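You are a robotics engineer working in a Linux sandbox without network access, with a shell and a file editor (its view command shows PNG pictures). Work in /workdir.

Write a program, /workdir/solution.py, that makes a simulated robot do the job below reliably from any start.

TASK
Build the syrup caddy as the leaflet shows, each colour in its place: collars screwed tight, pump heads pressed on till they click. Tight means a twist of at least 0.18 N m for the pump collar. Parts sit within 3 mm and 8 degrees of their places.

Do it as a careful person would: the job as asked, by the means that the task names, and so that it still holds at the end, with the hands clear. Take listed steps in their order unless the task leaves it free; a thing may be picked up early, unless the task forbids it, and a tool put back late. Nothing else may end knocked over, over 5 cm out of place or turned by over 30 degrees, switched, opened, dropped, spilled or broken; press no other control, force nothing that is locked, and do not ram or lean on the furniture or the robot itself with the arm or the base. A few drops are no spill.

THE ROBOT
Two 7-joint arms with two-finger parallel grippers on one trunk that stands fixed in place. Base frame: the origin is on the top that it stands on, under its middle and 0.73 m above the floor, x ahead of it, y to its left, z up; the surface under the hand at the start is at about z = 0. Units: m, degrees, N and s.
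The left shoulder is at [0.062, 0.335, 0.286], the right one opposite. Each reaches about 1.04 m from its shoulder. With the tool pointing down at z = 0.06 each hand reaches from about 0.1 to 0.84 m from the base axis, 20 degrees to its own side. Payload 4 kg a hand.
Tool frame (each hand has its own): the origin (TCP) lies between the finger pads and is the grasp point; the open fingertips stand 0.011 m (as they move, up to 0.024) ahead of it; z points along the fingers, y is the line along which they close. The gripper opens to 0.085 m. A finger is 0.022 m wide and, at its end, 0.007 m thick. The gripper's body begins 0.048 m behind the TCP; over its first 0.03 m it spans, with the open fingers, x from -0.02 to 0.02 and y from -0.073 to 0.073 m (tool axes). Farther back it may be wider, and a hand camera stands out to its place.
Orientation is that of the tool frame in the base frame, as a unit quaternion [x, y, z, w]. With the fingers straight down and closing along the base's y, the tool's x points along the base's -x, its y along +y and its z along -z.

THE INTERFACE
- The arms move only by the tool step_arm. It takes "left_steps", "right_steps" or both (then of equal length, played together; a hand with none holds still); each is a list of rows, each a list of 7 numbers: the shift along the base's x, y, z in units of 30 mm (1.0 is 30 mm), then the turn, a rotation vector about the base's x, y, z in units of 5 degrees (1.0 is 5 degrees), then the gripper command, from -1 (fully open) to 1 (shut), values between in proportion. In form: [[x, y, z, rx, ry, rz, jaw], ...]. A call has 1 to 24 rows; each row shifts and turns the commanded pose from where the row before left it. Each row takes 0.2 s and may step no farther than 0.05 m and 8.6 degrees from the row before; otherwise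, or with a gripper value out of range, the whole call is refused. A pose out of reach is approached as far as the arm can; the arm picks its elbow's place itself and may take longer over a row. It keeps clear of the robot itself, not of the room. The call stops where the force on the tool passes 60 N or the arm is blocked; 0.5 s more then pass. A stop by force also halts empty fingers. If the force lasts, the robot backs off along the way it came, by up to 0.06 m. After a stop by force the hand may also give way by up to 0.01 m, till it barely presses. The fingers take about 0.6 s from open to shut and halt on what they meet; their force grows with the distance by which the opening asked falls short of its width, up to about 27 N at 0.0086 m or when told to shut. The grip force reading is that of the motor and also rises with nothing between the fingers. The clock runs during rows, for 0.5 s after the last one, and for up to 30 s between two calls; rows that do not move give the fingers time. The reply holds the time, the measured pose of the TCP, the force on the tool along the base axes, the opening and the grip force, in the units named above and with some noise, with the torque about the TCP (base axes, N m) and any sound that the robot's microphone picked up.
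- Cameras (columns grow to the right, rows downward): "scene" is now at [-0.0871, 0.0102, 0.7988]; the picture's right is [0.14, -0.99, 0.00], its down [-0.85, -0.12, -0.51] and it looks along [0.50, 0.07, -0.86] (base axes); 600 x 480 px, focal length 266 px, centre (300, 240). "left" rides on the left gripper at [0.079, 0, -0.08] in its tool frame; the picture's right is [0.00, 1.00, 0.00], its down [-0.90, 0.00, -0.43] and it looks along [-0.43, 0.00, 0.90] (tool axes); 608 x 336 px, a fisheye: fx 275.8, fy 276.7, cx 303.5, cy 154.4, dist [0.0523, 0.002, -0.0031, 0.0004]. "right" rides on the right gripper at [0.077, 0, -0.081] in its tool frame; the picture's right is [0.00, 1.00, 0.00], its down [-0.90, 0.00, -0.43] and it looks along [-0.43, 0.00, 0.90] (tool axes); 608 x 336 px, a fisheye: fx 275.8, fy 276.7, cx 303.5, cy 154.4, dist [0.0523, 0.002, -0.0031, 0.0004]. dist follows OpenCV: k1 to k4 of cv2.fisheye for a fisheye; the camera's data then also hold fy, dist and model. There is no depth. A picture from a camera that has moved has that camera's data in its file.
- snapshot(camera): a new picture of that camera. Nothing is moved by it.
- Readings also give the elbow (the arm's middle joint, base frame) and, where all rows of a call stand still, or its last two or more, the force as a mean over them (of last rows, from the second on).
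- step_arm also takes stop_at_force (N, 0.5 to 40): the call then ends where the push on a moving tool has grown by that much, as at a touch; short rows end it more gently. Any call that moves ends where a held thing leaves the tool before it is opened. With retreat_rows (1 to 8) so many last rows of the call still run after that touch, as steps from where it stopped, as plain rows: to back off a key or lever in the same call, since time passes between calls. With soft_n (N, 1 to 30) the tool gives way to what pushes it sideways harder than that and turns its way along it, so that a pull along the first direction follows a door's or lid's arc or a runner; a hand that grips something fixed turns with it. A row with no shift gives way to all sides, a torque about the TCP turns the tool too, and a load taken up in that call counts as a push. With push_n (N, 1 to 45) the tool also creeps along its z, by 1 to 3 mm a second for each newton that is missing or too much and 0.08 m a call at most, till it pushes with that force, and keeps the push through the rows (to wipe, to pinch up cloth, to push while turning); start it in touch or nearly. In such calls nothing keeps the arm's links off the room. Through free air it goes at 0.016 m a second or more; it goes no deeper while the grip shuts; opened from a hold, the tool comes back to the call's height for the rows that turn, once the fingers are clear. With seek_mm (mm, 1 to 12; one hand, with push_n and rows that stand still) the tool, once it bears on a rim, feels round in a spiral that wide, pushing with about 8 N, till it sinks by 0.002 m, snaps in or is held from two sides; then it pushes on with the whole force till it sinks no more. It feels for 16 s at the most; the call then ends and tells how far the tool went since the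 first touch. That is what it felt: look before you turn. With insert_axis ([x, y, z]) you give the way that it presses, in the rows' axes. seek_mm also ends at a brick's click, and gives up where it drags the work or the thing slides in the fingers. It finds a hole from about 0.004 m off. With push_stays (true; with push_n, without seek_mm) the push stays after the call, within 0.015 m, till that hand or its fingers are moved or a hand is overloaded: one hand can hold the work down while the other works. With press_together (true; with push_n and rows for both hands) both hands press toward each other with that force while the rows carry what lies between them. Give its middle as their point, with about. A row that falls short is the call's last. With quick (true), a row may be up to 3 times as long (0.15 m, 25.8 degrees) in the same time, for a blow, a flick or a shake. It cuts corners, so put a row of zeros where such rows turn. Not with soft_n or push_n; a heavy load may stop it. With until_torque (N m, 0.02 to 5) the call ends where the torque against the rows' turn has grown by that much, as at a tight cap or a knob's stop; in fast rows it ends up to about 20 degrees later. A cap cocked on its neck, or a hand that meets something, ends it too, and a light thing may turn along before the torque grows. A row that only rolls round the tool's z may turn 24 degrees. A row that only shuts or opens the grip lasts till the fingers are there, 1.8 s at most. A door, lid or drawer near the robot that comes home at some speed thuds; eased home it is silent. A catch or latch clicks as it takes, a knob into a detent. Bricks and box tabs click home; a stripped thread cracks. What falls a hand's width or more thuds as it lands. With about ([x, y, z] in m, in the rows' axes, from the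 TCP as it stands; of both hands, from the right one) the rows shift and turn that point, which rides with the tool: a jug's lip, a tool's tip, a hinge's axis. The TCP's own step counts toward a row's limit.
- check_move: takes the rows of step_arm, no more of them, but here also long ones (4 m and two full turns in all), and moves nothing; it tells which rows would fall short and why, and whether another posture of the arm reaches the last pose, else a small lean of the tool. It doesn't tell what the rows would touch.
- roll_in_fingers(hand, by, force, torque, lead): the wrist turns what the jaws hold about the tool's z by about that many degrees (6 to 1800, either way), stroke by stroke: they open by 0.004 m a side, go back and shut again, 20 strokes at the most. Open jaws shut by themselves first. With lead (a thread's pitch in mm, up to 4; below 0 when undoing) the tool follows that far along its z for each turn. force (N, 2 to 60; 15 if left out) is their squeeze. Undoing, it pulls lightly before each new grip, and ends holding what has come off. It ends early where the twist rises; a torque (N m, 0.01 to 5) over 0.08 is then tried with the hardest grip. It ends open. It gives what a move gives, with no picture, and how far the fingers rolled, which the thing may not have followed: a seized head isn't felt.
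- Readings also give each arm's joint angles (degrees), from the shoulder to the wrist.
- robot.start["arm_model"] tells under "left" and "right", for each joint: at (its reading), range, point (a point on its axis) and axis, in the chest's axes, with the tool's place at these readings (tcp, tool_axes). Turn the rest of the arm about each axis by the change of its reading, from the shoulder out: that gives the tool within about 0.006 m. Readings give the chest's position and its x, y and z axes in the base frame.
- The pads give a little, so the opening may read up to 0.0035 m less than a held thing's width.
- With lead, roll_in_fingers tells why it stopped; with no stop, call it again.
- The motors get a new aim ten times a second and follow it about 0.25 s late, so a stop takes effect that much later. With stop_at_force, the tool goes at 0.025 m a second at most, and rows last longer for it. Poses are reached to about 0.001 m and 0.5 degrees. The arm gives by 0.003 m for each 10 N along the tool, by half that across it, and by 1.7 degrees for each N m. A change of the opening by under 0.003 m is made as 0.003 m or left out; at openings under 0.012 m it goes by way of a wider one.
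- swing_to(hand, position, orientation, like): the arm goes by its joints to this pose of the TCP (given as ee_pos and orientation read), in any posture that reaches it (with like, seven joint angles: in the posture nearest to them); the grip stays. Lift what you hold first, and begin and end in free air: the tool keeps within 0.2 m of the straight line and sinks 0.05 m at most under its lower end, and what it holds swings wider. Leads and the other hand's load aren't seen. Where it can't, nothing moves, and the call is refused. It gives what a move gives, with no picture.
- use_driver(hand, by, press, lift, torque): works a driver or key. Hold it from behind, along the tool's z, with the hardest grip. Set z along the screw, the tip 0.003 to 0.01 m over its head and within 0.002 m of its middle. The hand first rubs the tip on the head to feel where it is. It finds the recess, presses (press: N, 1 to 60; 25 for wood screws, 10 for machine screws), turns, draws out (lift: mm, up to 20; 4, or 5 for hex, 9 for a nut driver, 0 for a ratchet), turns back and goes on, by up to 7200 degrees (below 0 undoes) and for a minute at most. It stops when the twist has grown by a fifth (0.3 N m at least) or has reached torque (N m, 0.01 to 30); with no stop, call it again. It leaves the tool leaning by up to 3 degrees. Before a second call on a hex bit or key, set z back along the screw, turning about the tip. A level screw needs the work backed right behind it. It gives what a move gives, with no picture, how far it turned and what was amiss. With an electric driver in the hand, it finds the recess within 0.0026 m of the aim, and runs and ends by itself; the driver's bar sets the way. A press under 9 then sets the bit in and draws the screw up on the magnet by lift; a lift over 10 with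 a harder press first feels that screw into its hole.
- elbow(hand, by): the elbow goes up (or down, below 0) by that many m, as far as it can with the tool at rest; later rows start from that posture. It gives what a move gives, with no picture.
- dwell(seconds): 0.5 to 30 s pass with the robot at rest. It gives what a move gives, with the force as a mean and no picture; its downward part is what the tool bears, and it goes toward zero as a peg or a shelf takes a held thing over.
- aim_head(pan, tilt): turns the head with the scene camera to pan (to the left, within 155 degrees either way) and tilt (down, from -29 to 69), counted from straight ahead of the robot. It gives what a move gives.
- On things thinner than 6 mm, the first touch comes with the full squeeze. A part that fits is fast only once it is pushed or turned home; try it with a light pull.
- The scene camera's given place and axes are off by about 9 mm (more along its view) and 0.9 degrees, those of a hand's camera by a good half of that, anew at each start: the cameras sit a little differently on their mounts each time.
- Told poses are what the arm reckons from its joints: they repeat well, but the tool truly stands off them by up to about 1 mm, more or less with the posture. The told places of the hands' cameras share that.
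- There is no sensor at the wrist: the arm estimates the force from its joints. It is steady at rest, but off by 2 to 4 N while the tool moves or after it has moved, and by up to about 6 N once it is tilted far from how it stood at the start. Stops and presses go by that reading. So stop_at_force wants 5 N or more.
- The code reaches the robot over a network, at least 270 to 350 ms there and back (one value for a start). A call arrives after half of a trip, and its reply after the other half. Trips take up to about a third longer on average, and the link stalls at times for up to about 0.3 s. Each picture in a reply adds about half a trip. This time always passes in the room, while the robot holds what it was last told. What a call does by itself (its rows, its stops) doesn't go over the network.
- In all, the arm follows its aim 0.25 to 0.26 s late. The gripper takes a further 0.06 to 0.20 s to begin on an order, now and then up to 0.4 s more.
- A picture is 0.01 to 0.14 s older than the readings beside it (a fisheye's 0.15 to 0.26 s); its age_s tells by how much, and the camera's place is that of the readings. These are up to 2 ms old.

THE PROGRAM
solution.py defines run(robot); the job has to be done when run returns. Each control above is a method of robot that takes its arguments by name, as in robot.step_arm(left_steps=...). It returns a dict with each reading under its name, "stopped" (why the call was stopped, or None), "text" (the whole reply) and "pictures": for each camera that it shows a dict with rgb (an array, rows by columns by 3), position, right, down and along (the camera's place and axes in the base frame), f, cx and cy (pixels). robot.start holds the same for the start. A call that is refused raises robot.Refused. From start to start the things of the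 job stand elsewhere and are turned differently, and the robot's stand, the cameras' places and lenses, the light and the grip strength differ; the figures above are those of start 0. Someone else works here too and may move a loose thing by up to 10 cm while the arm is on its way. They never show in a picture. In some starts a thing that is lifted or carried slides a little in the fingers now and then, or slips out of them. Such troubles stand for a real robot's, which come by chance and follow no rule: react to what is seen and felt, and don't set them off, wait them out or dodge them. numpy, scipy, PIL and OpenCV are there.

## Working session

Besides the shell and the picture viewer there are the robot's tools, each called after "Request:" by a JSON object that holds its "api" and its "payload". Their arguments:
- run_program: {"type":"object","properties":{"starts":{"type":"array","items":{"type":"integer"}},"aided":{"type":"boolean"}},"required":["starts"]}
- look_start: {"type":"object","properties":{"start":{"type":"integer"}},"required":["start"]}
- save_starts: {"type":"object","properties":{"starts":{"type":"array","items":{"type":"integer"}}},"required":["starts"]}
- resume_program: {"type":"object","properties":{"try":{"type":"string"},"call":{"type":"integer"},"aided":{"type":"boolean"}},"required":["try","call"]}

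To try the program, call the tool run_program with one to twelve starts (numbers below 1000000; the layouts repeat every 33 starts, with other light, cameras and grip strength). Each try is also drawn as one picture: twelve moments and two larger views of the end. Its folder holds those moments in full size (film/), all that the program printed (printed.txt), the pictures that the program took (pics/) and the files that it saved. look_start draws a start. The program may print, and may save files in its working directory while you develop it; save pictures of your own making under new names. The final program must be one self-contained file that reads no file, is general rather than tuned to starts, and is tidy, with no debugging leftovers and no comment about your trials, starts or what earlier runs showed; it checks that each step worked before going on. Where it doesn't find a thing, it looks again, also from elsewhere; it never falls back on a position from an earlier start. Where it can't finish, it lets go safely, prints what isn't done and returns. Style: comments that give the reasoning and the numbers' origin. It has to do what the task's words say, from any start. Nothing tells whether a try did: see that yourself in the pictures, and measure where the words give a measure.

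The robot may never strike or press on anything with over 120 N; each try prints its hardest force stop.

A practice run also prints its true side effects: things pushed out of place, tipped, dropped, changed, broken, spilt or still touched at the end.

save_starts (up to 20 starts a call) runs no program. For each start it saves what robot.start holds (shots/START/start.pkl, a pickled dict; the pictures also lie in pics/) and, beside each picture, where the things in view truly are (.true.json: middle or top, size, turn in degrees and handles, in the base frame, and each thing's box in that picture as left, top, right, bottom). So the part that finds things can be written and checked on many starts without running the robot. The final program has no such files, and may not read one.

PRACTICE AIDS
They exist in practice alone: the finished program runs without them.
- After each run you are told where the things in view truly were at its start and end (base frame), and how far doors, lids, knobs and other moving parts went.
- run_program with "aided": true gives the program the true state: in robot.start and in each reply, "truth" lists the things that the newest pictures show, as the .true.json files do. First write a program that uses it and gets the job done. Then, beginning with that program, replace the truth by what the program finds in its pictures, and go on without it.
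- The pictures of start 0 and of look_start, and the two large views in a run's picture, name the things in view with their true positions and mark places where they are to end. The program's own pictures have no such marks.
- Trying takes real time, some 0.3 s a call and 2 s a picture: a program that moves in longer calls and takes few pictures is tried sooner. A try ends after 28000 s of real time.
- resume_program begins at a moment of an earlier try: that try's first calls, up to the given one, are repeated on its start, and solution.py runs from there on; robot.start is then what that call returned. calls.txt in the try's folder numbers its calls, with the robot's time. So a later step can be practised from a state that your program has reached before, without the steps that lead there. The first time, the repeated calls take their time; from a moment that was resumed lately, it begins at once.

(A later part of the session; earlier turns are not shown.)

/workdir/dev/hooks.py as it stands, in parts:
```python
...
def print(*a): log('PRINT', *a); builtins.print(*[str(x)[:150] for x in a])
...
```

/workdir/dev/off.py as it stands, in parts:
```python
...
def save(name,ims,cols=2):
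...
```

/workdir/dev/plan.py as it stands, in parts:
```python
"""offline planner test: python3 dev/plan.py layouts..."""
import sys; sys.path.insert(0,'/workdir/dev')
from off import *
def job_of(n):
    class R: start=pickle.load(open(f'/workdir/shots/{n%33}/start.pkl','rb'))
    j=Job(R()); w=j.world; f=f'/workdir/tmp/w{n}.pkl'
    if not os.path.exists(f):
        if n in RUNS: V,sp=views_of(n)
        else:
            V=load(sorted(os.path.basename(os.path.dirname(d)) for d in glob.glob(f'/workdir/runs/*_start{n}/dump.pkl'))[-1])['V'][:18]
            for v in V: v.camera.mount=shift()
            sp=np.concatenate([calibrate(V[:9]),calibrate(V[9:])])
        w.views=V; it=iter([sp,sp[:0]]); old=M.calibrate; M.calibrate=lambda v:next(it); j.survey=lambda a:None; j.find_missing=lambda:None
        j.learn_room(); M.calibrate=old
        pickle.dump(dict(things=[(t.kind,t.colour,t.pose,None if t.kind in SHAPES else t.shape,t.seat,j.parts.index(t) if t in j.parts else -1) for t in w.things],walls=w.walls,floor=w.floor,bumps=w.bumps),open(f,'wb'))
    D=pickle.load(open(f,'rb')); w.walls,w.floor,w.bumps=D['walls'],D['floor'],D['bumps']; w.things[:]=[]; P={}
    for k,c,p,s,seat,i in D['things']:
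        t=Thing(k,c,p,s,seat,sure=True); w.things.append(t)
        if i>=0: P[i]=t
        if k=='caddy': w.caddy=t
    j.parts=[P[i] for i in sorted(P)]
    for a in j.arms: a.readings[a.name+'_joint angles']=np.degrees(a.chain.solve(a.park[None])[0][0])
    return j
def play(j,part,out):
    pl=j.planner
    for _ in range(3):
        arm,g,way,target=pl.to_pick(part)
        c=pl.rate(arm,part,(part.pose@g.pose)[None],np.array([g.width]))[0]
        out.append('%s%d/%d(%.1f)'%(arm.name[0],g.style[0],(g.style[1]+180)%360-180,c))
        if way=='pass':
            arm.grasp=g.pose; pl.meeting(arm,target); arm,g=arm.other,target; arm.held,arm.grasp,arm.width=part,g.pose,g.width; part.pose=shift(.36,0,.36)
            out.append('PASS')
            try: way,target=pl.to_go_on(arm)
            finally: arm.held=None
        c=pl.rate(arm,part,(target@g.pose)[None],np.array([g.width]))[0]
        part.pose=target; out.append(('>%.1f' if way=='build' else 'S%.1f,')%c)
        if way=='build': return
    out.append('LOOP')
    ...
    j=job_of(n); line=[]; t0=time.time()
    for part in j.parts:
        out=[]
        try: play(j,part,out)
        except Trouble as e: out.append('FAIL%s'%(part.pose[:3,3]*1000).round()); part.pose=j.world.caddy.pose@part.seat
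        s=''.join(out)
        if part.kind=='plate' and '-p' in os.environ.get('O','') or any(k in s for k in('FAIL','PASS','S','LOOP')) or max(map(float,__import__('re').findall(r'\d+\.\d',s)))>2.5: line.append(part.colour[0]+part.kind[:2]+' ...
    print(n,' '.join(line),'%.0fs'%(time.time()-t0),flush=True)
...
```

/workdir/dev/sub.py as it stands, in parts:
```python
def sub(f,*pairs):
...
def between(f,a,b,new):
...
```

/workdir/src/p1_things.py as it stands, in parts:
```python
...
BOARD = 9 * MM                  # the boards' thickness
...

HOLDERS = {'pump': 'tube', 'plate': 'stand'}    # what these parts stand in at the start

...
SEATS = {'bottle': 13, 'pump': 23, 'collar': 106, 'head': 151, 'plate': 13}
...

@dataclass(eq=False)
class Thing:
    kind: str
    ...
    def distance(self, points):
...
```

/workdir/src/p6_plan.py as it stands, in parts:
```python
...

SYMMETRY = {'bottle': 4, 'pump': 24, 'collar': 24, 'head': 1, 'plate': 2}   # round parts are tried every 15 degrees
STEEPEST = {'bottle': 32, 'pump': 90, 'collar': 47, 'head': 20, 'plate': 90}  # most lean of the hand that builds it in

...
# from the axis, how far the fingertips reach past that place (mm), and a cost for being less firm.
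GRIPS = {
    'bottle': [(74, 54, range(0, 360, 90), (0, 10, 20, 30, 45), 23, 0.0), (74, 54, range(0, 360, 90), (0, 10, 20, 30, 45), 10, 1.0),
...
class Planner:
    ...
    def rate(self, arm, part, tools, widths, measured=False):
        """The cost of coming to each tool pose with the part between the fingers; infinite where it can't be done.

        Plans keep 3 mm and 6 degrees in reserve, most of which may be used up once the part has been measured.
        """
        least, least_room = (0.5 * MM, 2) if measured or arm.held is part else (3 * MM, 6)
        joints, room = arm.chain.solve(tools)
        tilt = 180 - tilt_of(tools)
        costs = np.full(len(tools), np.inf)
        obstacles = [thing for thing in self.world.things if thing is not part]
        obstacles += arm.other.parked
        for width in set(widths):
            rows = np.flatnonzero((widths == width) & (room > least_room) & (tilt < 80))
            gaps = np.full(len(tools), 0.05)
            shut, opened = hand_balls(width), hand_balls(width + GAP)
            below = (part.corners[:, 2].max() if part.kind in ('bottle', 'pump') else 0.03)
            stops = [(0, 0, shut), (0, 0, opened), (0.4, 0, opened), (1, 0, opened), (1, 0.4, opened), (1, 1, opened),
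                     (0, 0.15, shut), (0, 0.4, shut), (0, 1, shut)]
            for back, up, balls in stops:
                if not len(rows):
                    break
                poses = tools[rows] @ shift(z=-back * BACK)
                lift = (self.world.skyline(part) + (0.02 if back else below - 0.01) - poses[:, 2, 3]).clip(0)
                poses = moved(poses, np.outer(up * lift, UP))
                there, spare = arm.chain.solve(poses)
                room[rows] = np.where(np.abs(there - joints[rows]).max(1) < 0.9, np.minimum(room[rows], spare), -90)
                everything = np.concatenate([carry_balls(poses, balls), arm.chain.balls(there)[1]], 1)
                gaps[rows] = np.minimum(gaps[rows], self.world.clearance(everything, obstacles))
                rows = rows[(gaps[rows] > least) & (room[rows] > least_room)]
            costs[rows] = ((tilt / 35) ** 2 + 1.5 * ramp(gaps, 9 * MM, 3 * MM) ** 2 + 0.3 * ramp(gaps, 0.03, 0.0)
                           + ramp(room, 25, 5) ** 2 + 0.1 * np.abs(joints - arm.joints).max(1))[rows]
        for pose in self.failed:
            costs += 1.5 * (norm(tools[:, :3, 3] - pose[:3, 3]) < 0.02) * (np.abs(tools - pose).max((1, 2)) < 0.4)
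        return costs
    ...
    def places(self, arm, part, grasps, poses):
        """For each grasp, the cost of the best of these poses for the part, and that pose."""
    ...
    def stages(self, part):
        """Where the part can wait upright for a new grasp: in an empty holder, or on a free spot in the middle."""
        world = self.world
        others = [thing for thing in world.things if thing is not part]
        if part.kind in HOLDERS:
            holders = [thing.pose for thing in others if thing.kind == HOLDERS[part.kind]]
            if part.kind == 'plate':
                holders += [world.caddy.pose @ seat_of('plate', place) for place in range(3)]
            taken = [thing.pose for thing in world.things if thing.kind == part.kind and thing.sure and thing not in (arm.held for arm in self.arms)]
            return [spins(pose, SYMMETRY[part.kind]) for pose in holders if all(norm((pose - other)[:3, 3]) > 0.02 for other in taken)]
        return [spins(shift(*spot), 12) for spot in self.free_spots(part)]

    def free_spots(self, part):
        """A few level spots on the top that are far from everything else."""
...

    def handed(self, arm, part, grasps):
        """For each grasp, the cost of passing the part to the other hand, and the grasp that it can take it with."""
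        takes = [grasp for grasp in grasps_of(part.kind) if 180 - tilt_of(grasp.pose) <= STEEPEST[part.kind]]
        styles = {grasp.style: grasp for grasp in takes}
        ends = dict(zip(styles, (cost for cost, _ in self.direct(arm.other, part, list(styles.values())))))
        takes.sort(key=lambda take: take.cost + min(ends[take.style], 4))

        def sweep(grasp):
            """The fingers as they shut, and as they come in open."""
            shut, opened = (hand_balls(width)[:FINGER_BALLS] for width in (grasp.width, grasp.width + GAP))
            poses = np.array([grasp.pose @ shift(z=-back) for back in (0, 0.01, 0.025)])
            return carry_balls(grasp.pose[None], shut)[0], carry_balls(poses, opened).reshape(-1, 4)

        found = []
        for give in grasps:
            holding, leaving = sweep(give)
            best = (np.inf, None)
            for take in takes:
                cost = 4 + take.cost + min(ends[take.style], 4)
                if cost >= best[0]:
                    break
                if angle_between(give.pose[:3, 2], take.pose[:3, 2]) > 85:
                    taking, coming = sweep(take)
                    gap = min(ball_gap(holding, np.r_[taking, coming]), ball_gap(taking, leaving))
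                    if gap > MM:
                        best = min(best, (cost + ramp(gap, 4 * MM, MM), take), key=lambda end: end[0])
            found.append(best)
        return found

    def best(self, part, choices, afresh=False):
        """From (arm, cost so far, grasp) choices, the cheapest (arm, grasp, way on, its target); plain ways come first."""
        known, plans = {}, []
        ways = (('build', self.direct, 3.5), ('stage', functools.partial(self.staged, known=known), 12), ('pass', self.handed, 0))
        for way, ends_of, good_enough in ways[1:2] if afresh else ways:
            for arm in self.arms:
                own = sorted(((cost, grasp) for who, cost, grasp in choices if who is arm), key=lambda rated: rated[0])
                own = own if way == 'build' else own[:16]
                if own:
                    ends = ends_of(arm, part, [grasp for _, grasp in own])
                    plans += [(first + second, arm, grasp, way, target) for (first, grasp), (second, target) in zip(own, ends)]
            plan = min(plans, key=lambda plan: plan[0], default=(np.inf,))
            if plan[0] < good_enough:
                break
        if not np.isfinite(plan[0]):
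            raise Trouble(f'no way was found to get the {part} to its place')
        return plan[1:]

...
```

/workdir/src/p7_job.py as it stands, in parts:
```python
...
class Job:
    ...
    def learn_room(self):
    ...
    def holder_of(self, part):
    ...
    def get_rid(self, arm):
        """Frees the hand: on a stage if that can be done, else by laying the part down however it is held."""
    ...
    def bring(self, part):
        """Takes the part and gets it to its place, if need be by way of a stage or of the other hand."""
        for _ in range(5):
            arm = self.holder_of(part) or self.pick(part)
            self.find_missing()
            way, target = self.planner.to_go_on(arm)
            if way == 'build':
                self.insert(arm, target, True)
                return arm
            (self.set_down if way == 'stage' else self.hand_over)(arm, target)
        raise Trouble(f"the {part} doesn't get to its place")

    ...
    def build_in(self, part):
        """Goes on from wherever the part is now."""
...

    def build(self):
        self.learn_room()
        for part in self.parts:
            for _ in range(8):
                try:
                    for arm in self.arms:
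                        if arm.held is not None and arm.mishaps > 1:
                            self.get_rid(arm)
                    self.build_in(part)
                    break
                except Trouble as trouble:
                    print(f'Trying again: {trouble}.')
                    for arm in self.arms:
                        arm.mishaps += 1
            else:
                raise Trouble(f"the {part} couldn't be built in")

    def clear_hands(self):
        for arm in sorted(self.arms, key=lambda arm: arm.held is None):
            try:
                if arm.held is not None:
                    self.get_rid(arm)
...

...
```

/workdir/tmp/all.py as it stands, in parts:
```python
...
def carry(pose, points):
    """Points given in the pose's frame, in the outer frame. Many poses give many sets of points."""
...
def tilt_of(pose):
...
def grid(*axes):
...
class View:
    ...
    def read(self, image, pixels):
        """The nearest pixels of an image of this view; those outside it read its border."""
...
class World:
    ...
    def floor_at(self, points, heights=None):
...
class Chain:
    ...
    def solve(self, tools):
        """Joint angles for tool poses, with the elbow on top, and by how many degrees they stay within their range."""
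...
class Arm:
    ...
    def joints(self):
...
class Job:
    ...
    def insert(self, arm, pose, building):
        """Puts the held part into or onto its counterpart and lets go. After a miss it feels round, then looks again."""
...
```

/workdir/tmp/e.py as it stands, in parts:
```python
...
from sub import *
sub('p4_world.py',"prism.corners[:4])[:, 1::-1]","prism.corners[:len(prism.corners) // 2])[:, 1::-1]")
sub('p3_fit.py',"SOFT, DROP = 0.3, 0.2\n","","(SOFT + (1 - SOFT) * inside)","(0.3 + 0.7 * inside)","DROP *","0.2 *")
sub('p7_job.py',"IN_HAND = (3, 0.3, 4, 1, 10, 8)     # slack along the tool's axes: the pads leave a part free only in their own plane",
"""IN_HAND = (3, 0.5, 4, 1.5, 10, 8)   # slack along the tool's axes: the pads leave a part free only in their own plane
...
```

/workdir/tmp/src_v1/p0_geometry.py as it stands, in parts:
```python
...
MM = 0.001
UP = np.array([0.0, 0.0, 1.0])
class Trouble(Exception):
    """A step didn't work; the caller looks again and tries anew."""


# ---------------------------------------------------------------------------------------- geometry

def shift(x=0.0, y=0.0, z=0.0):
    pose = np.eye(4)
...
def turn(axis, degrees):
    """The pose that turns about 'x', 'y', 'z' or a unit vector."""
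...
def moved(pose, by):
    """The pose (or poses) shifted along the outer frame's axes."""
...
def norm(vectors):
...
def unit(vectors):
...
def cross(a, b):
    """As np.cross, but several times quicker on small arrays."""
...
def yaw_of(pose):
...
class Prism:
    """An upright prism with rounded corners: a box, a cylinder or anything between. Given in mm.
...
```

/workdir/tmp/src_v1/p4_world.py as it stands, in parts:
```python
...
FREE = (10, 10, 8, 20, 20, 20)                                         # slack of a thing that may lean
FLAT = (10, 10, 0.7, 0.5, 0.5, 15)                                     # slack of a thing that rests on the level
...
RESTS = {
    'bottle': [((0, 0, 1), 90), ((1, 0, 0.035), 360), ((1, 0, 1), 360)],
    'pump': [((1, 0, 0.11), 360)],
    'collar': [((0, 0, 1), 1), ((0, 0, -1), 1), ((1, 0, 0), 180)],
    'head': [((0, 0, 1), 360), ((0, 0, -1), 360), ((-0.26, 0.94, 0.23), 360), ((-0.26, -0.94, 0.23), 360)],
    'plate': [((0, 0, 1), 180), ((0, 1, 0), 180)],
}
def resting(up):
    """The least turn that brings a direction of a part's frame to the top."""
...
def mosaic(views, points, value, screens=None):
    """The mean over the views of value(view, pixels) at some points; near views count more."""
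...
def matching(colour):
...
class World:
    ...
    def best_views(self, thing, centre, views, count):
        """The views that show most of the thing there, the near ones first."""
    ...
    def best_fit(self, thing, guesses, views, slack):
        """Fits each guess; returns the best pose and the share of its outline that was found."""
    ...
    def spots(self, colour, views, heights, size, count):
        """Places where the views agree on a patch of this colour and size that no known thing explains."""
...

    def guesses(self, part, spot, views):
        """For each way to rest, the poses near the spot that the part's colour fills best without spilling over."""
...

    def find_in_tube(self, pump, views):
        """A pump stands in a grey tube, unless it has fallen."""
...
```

```bash
cd /workdir; pgrep -f dev/plan.py; cat tmp/o2 | cut -c1-300; ls tmp/w*.pkl | tr '\n' ' '; cat > tmp/a.py <<'E'
import sys; sys.path.insert(0,'/workdir/dev')
from plan import *
ims=[]
for n in (6,11,13,15):
    if not os.path.exists(f'/workdir/tmp/w{n}.pkl'): continue
    j=job_of(n); w=j.world; im=np.full((560,560,3),255,np.uint8)
    def px(p): return np.rint(np.c_[(.58-p[:,1])*800,(.76-p[:,0])*800]).astype(np.int32)
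    fl=w.floor_at(grid(.76-np.arange(560)/800,.58-np.arange(560)/800,[0])[:,:,0]); im[fl>0]=(240,220,170)
    for t in w.things:
        for pr in t.shape: cv2.polylines(im,[cv2.convexHull(px(carry(t.pose,pr.corners)))],True,dict(lime=(0,160,0),mango=(255,140,0),ginger=(220,0,0)).get(t.colour,(0,0,0)),1)
    cv2.polylines(im,[px(np.array([[0,w.walls[1],0],[w.walls[0],w.walls[1],0],[w.walls[0],-.2,0]]))],False,(0,0,255),2); cv2.putText(im,str(n),(500,30),0,1,(0,0,0),2); ims.append(im)
    print(n,np.round(w.walls,3),[(p.colour,(p.centre*1000).round().tolist(),round(float(tilt_of(p.pose)))) for p in j.parts[:3]])
save('a',ims,2)
E
rm -f tmp/*.png; OMP_NUM_THREADS=1 python3 tmp/a.py
```

```text
12 mhe:l2/-180(0.5)PASS>0.3 gpl:r0/20(1.5)S1.5,l0/25(2.4)>1.5 24s
13 gbo:l2/-90(0.3)PASS>0.2 mpl:FAIL[ 487. -376.    9.] gpl:FAIL[ 310. -374.    9.] 16s
15 mbo:FAIL[441. 334.  26.] mpl:FAIL[ 426. -381.    9.] gpl:FAIL[ 253. -383.    9.] 15s
20  15s
24 ghe:FAIL[ 356. -314.   19.] mpl:FAIL[ 430. -384.    9.] gpl:FAIL[ 256. -386.    9.] 15s
27 gbo:r2/40(2.3)S1.6,r0/0(0.1)>0.2 27s
29 mbo:l2/50(0.4)S2.2,l0/0(0.1)>0.2 22s
30 lhe:FAIL[ 485. -299.   11.] gpl:FAIL[ 256. -369.    9.] 13s
tmp/w0.pkl tmp/w1.pkl tmp/w11.pkl tmp/w12.pkl tmp/w13.pkl tmp/w15.pkl tmp/w2.pkl tmp/w20.pkl tmp/w24.pkl tmp/w27.pkl tmp/w29.pkl tmp/w3.pkl tmp/w30.pkl tmp/w4.pkl tmp/w5.pkl tmp/w6.pkl tmp/w8.pkl 6 [0.755 0.495] [('lime', [602.0, 283.0, 55.0], 0), ('mango', [475.0, 285.0, 64.0], 0), ('ginger', [458.0, 444.0, 27.0], 88)]
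11 [0.705 0.55 ] [('lime', [203.0, 499.0, 27.0], 88), ('mango', [476.0, 470.0, 24.0], 97), ('ginger', [149.0, 454.0, 59.0], 14)]
13 [0.755 0.445] [('lime', [554.0, 210.0, 55.0], 0), ('mango', [468.0, 389.0, 55.0], 0), ('ginger', [594.0, 283.0, 26.0], 89)]
15 [0.705 0.445] [('lime', [382.0, 250.0, 63.0], 0), ('mango', [464.0, 381.0, 27.0], 88), ('ginger', [240.0, 386.0, 54.0], 0)]
```

View /workdir/tmp/a.png

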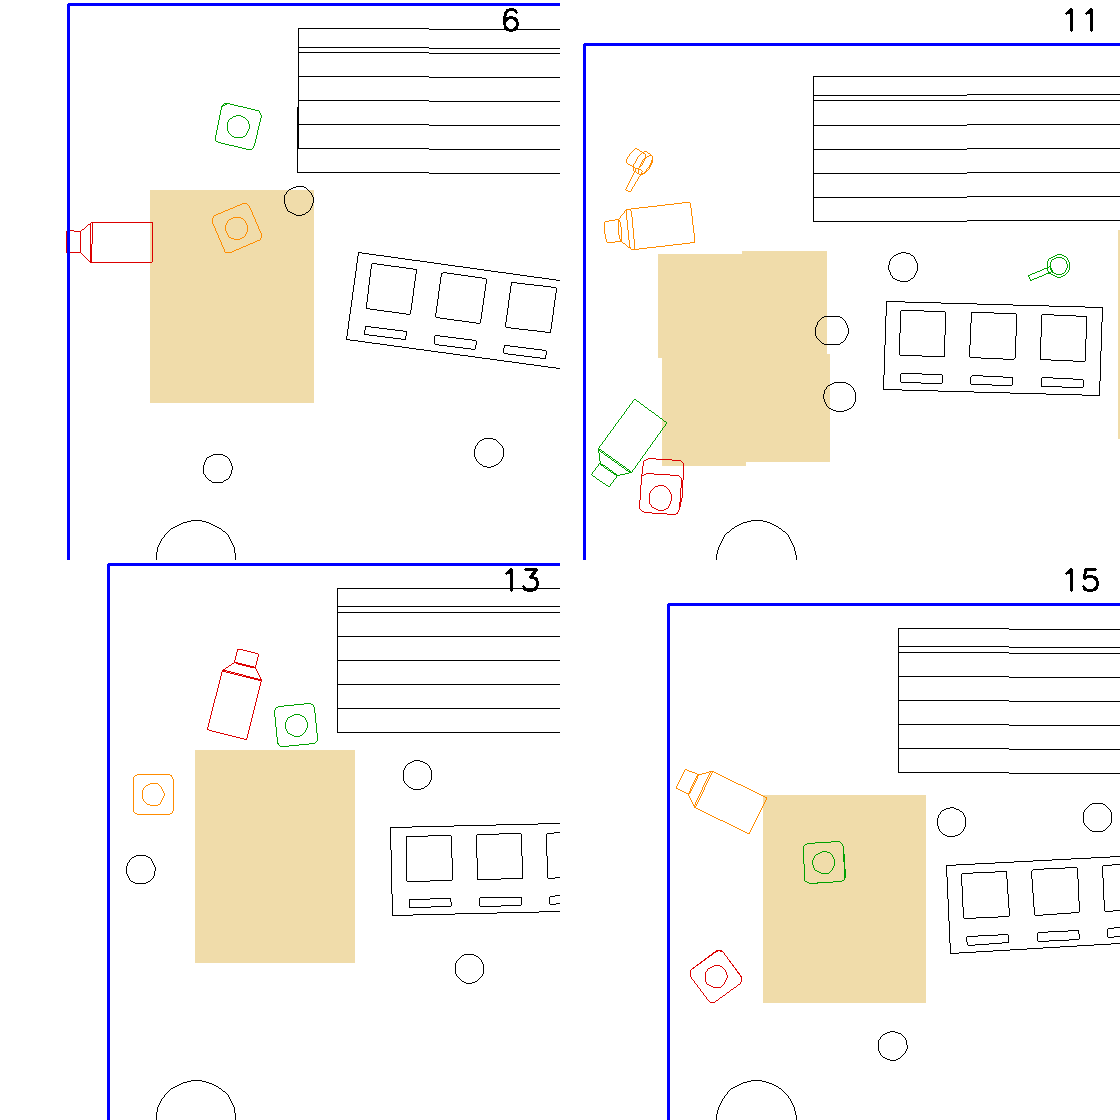

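```bash
cd /workdir; python3 - <<'E'
import sys; sys.path.insert(0,'dev')
from sub import *
between('p6_plan.py',"GRIPS = {","@dataclass(eq=False)\nclass Grasp",
'''SQUARE, ROUND = range(0, 360, 90), range(0, 360, 15)
GRIPS = {
    'bottle': [(74, 54, SQUARE, (0, 10, 20, 30, 45), 23, 0.0), (74, 54, SQUARE, (0, 10, 20, 30, 45), 10, 1.0),
               (56, 54, SQUARE, (40, 50, 60, 75, 90), 14, 0.2), (28, 50, SQUARE, (75, 90, 105, 120, 135, 180), 14, 0.4),
               (97, 27.5, ROUND, (0, 10, 20, 30), 5, 1.5)],
    'pump': [(114, 12, ROUND, (0, 15, 30), 10, 0.0), (116, 12, ROUND, (45, 60, 75), 5, 0.2), (82, 20, ROUND, (90, 110, 130), 6, 0.4)],
    'collar': [(12, 36, ROUND, (0, 15, 30), 8, 0.0), (11, 36, ROUND, (0, 20, 35, 45, 60, 90, 120, 140, 160, 180), 2, 0.6)],
    'head': [(17, 28, ROUND, (0, 15, 30), 11, 0.0), (17, 28, ROUND, (0, 20, 35, 50, 70, 90, 110, 130), 4, 0.8),
             (6, 21.5, ROUND, (180, 160), 4, 0.3), (0, 21.5, ROUND, (90, 105, 120, 140), 6, 0.5)],
    'plate': [(26, 46, (90, 270), (0, 20, 25, 30, 35, 42, 50, 60), 8, 0.0), (28, 4, (0, 180), (0, 30), 10, 0.5),
              (8, 46, (90, 270), (90,), 1.5, 1.0), (18, 46, (90, 270), (90,), 1.5, 1.0)],
}


''')
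sub('p6_plan.py',"np.abs(there - joints[rows]).max(1) < 0.9","np.abs(there - joints[rows]).max(1) < 1.4",
"""    def handed(self, arm, part, grasps):""",
'''    def cleared(self, arm, part, grasps):
        """For each grasp, the cost of laying the part down in the open, where more grasps reach it, and its pose there."""
        poses = []
        for spot, (up, _) in itertools.product(self.free_spots(part)[:2], RESTS[part.kind]):
            rest = resting(up) @ shift(*-part.middle)
            rest = moved(rest, -carry(rest, part.corners)[:, 2].min() * UP)
            poses += [shift(*spot) @ turn('z', yaw) @ rest for yaw in range(0, 360, 30) if norm((spot - part.centre)[:2]) > 0.03]
        return [(cost + 15, pose) for cost, pose in self.places(arm, part, grasps, np.array(poses))] if poses else []

    def handed(self, arm, part, grasps):''',
"""        ways = (('build', self.direct, 3.5), ('stage', functools.partial(self.staged, known=known), 12), ('pass', self.handed, 0))
""","""        ways = (('build', self.direct, 3.5), ('stage', functools.partial(self.staged, known=known), 10),
                ('pass', self.handed, 20), ('clear', self.cleared, 0))
""",
"""        joints, room = arm.chain.solve(tools)
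        tilt = 180 - tilt_of(tools)
        costs = np.full(len(tools), np.inf)
        obstacles = [thing for thing in self.world.things if thing is not part]
        obstacles += arm.other.parked
""","""        joints, room = arm.chain.solve(tools)
        tilt = 180 - tilt_of(tools)
        costs = np.full(len(tools), np.inf)
        obstacles = [thing for thing in self.world.things if thing is not part] + arm.other.parked
""")
sub('p4_world.py',"((1, 0, 0.035), 360), ((1, 0, 1), 360)],","((1, 0, 0.035), 360)],",
"    'plate': [((0, 0, 1), 180), ((0, 1, 0), 180)],","    'plate': [((0, 1, 0), 180)],")
between('p4_world.py',"    def guesses(self","    def find_in_tube(",
'''    def guesses(self, part, spot, views, ways, lifts):
        """The poses near the spot that the part's colour fills best without spilling over.

        `ways` are as in RESTS; `lifts` are the heights to try over the floor, in tenths of the part's reach.
        """
        cell = part.reach / 10
        corner = np.r_[spot[:2] - 18 * cell, 0]
        block = mosaic(self.best_views(part, spot, views, 7), corner + cell * grid(*[np.arange(37)] * 3), matching(part.colour)) ** 2
        probes = grid(*[np.arange(-12, 13) * cell] * 3).reshape(-1, 3) + part.middle
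        depth = np.min([prism.distance(probes) for prism in part.shape], 0)
        inside, shell = (some[::len(some) // 60 + 1] for some in (probes[depth < 0.2 * cell], probes[np.abs(depth - 3 * cell) < cell / 2]))
        nudges = grid(np.arange(-6, 7), np.arange(-6, 7), lifts).reshape(-1, 1, 1, 3)
        found = []
        for up, period in ways:
            rest = resting(up) @ shift(*-part.middle)
            height = self.floor_at(spot) - carry(rest, part.corners)[:, 2].min()
            poses = np.array([shift(*spot[:2], height) @ turn('z', yaw) @ rest for yaw in range(0, period, 12)])
            filled = []
            for points in (inside, shell):
                index = (np.rint((carry(poses, points) - corner) / cell).astype(int) + nudges).clip(0, 36)
                filled.append(np.mean(block[index[..., 0], index[..., 1], index[..., 2]], -1))
            score = filled[0] - 0.5 * filled[1]
            best = score.max(0)
            peaks = np.flatnonzero(best == ndimage.maximum_filter1d(best, 5, mode='wrap'))
            for yaw in peaks[np.argsort(-best[peaks])][:3]:
                found.append((best[yaw], moved(poses[yaw], nudges[score[:, yaw].argmax(), 0, 0] * cell)))
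        found.sort(key=lambda guess: -guess[0])
        return [pose for score, pose in found[:7 if len(lifts) == 1 else 14] if score > max(0.03, 0.45 * found[0][0])]

    def fit_at(self, part, spot, views):
        """The part's pose near a spot. It is taken to lean only where that fits clearly better than resting flat."""
        guesses = self.guesses(part, spot, views, RESTS[part.kind] + [(UP, 180)] * (part.kind == 'plate'), [0])
        pose, share = self.best_fit(part, guesses, views, FLAT)
        if pose is None or part.kind == 'plate' and share > 0.3:
            return pose, share
        starts = [pose] + guesses[:1]
        # On a board's edge a part leans away from the board.
        centre, ring = carry(pose, part.middle), Prism(0, 0, 2).corners / MM
        uphill = self.floor_at(centre + 0.8 * part.reach * ring) @ ring
        if norm(uphill) > BOARD:
            lean = turn(unit(cross(uphill, UP)), np.degrees(BOARD / part.reach))
            starts.append(shift(*centre[:2], part.middle[2] + BOARD / 2) @ lean @ turn('z', yaw_of(pose)) @ shift(*-part.middle))
        leaning, better = self.best_fit(part, starts, views, FREE)
        if 0.1 < max(share, better) < 0.45:
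            # It may have come to rest on other things, any way up.
            ways = [(turn('z', round_about)[:3, :3] @ turn('y', tilt)[:3, 2], 360) for tilt in range(0, 181, 30)
                    for round_about in range(0, 360 // SYMMETRY[part.kind] if tilt % 180 else 1, 45)]
            anyhow = self.best_fit(part, self.guesses(part, spot, views, ways, [0, 2, 4, 7, 10]), views, FREE)
            leaning, better = max((leaning, better), anyhow, key=lambda found: found[1])
        return (leaning, better) if better > share + 0.04 else (pose, share)

    def find_part(self, part, views):
        """Tries the likeliest spots of the part's colour."""
        heights, size = {'bottle': ((0.03, 0.05), 0.07), 'plate': ((0.012, 0.035), 0.04)}.get(part.kind, ((0.016,), 0.035))
        best = self.find_in_tube(part, views) if part.kind == 'pump' else (None, 0.0)
        for spot in self.spots(part.colour, views, heights, size, 4) if best[1] < 0.55 else ():
            best = max(best, self.fit_at(part, spot, views), key=lambda found: found[1])
            if best[1] > 0.5:
                break
        return best

''')
sub('p6_plan.py',"SYMMETRY = {'bottle': 4, 'pump': 24, 'collar': 24, 'head': 1, 'plate': 2}   # round parts are tried every 15 degrees\n","")
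sub('p1_things.py',"HOLDERS = {","SYMMETRY = {'bottle': 4, 'pump': 24, 'collar': 24, 'head': 1, 'plate': 2}   # round parts are tried every 15 degrees\nHOLDERS = {")
sub('p7_job.py',"            (self.set_down if way == 'stage' else self.hand_over)(arm, target)\n","            (self.hand_over if way == 'pass' else self.set_down)(arm, target)\n",
"""        if part.kind in HOLDERS:
            self.insert(arm, pose, False)""","""        if part.kind in HOLDERS and tilt_of(pose) < 10:
            self.insert(arm, pose, False)""")
between('p7_job.py',"    def build(self):","    def clear_hands(",
'''    def do_step(self, kind):
        """Builds in the three parts of a kind. Their order is free, so one that is hemmed in waits for the others."""
        left, middle, right = (part for part in self.parts if part.kind == kind)
        # While the middle slot is empty, a plate can pass through it from one arm to the other.
        waiting = [part for part in (right, left, middle) if not part.built]
        for _ in range(16):
            if not waiting:
                return
            try:
                for arm in self.arms:
                    if arm.held is not None and arm.mishaps > 1:
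                        self.get_rid(arm)
                self.build_in(waiting[0])
                waiting.pop(0)
            except Trouble as trouble:
                print(f'Trying again: {trouble}.')
                for arm in self.arms:
                    arm.mishaps += 1
                if isinstance(trouble, NoWay) and not self.holder_of(waiting[0]):
                    waiting.append(waiting.pop(0))
        if waiting:
            raise Trouble(f"the {waiting[0]} couldn't be built in")

    def build(self):
        self.learn_room()
        for kind in SEATS:
            self.do_step(kind)

''')
sub('p0_geometry.py','''tries anew."""
''','''tries anew."""


class NoWay(Trouble):
    """No grasp gets a part to its place as things stand."""
''')
sub('p6_plan.py',"raise Trouble(f'no way was found","raise NoWay(f'no way was found")
s=open('dev/plan.py').read()
s=s.replace("""    for part in j.parts:
        out=[]
        try: play(j,part,out)
        except Trouble as e: out.append(""","""    Q=[j.parts[k+i] for k in range(0,15,3) for i in(2,0,1)]; again=set()
    while Q:
        part=Q.pop(0); out=[]
        try: play(j,part,out)
        except Trouble as e:
            k=sum(p.kind==part.kind for p in Q)
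            if k and part not in again: again.add(part); Q.insert(k,part); continue
            out.append(""").replace("('>%.1f' if way=='build' else 'S%.1f,')%c","('>%.1f' if way=='build' else way[0].upper()+'%.1f,')%c").replace("'PASS','S','LOOP'","'PASS','S','C','LOOP'")
open('dev/plan.py','w').write(s)
E
export OMP_NUM_THREADS=1; time (python3 dev/plan.py 1 2 4 5 6 8 11 > tmp/o1 2>&1 & python3 dev/plan.py 12 13 15 24 27 29 30 > tmp/o2 2>&1; wait); cat tmp/o1 tmp/o2 | cut -c1-330
```

```text
1 gbo:r2/-75(0.5)S5.7,r0/0(0.1)>0.2 mbo:l2/-75(0.5)S5.9,l0/0(0.1)>0.2 gpl:r0/25(1.9)S1.5,l0/25(1.8)>1.5 23s
2 gpl:r0/25(1.8)S1.6,l0/25(1.8)>1.5 18s
4 lhe:l2/160(0.7)PASS>0.3 gpl:r0/25(2.0)S1.6,l0/25(1.7)>1.5 17s
5 gpl:r0/25(1.8)S1.6,l0/25(1.6)>1.5 18s
6 gbo:l3/90(0.5)PASS>0.2 15s
8  20s
11 gbo:l1/45(1.8)S1.8,l0/0(0.2)>0.2 lbo:l3/120(2.6)PASS>0.2 mbo:l3/105(0.6)PASS>0.2 mhe:l1/20(3.2)>0.6 27s
12 mhe:l2/-180(0.5)PASS>0.3 gpl:r0/25(1.8)S1.5,l0/25(2.0)>1.5 22s
13 gbo:l2/-90(0.3)PASS>0.2 gpl:r0/25(1.8)S1.6,l0/25(1.7)>1.5 16s
15 mbo:l3/90(0.5)PASS>0.2 gpl:r0/25(2.0)S1.5,l0/25(1.9)>1.5 17s
24 ghe:r1/90(1.4)PASS>0.3 gpl:r0/25(2.0)S1.5,l0/25(1.9)>1.5 17s
27 gbo:r0/45(2.6)S1.9,r0/0(0.1)>0.2 bco:FAIL[509. 384.   0.] 19s
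29 mbo:l2/50(0.4)S2.3,l0/0(0.1)>0.2 22s
30 lhe:FAIL[ 485. -299.   11.] gpl:r0/25(2.0)S1.5,l0/25(1.8)>1.6 13s
real	2m18.509s
user	4m21.573s
sys	0m2.587s
```

```bash
cd /workdir; wc -l src/*.py dev/*; ls runs | tail -20
```

```text
   124 src/p0_geometry.py
   111 src/p1_things.py
   135 src/p2_view.py
   180 src/p3_fit.py
   264 src/p4_world.py
   227 src/p5_arm.py
   258 src/p6_plan.py
   509 src/p7_job.py
     3 dev/L
    32 dev/base.py
    54 dev/cal.py
    28 dev/ex1.py
    32 dev/ex2.py
    33 dev/ex3.py
    31 dev/ex4.py
    10 dev/ex5.py
    10 dev/exlib.py
   108 dev/hooks.py
    49 dev/kin.py
     1 dev/mk.sh
    65 dev/off.py
    61 dev/plan.py
     3 dev/quiet.py
    17 dev/slides.py
     8 dev/sub.py
    39 dev/viz.py
    57 dev/x1.py
  2449 total
008_start29
008_start4
009_start0
009_start11
009_start12
009_start13
009_start15
009_start2
009_start24
009_start27
009_start30
009_start5
009_start6
009_start8
010_start0
011_start0
011_start2
011_start20
011_start3
012_start2
```

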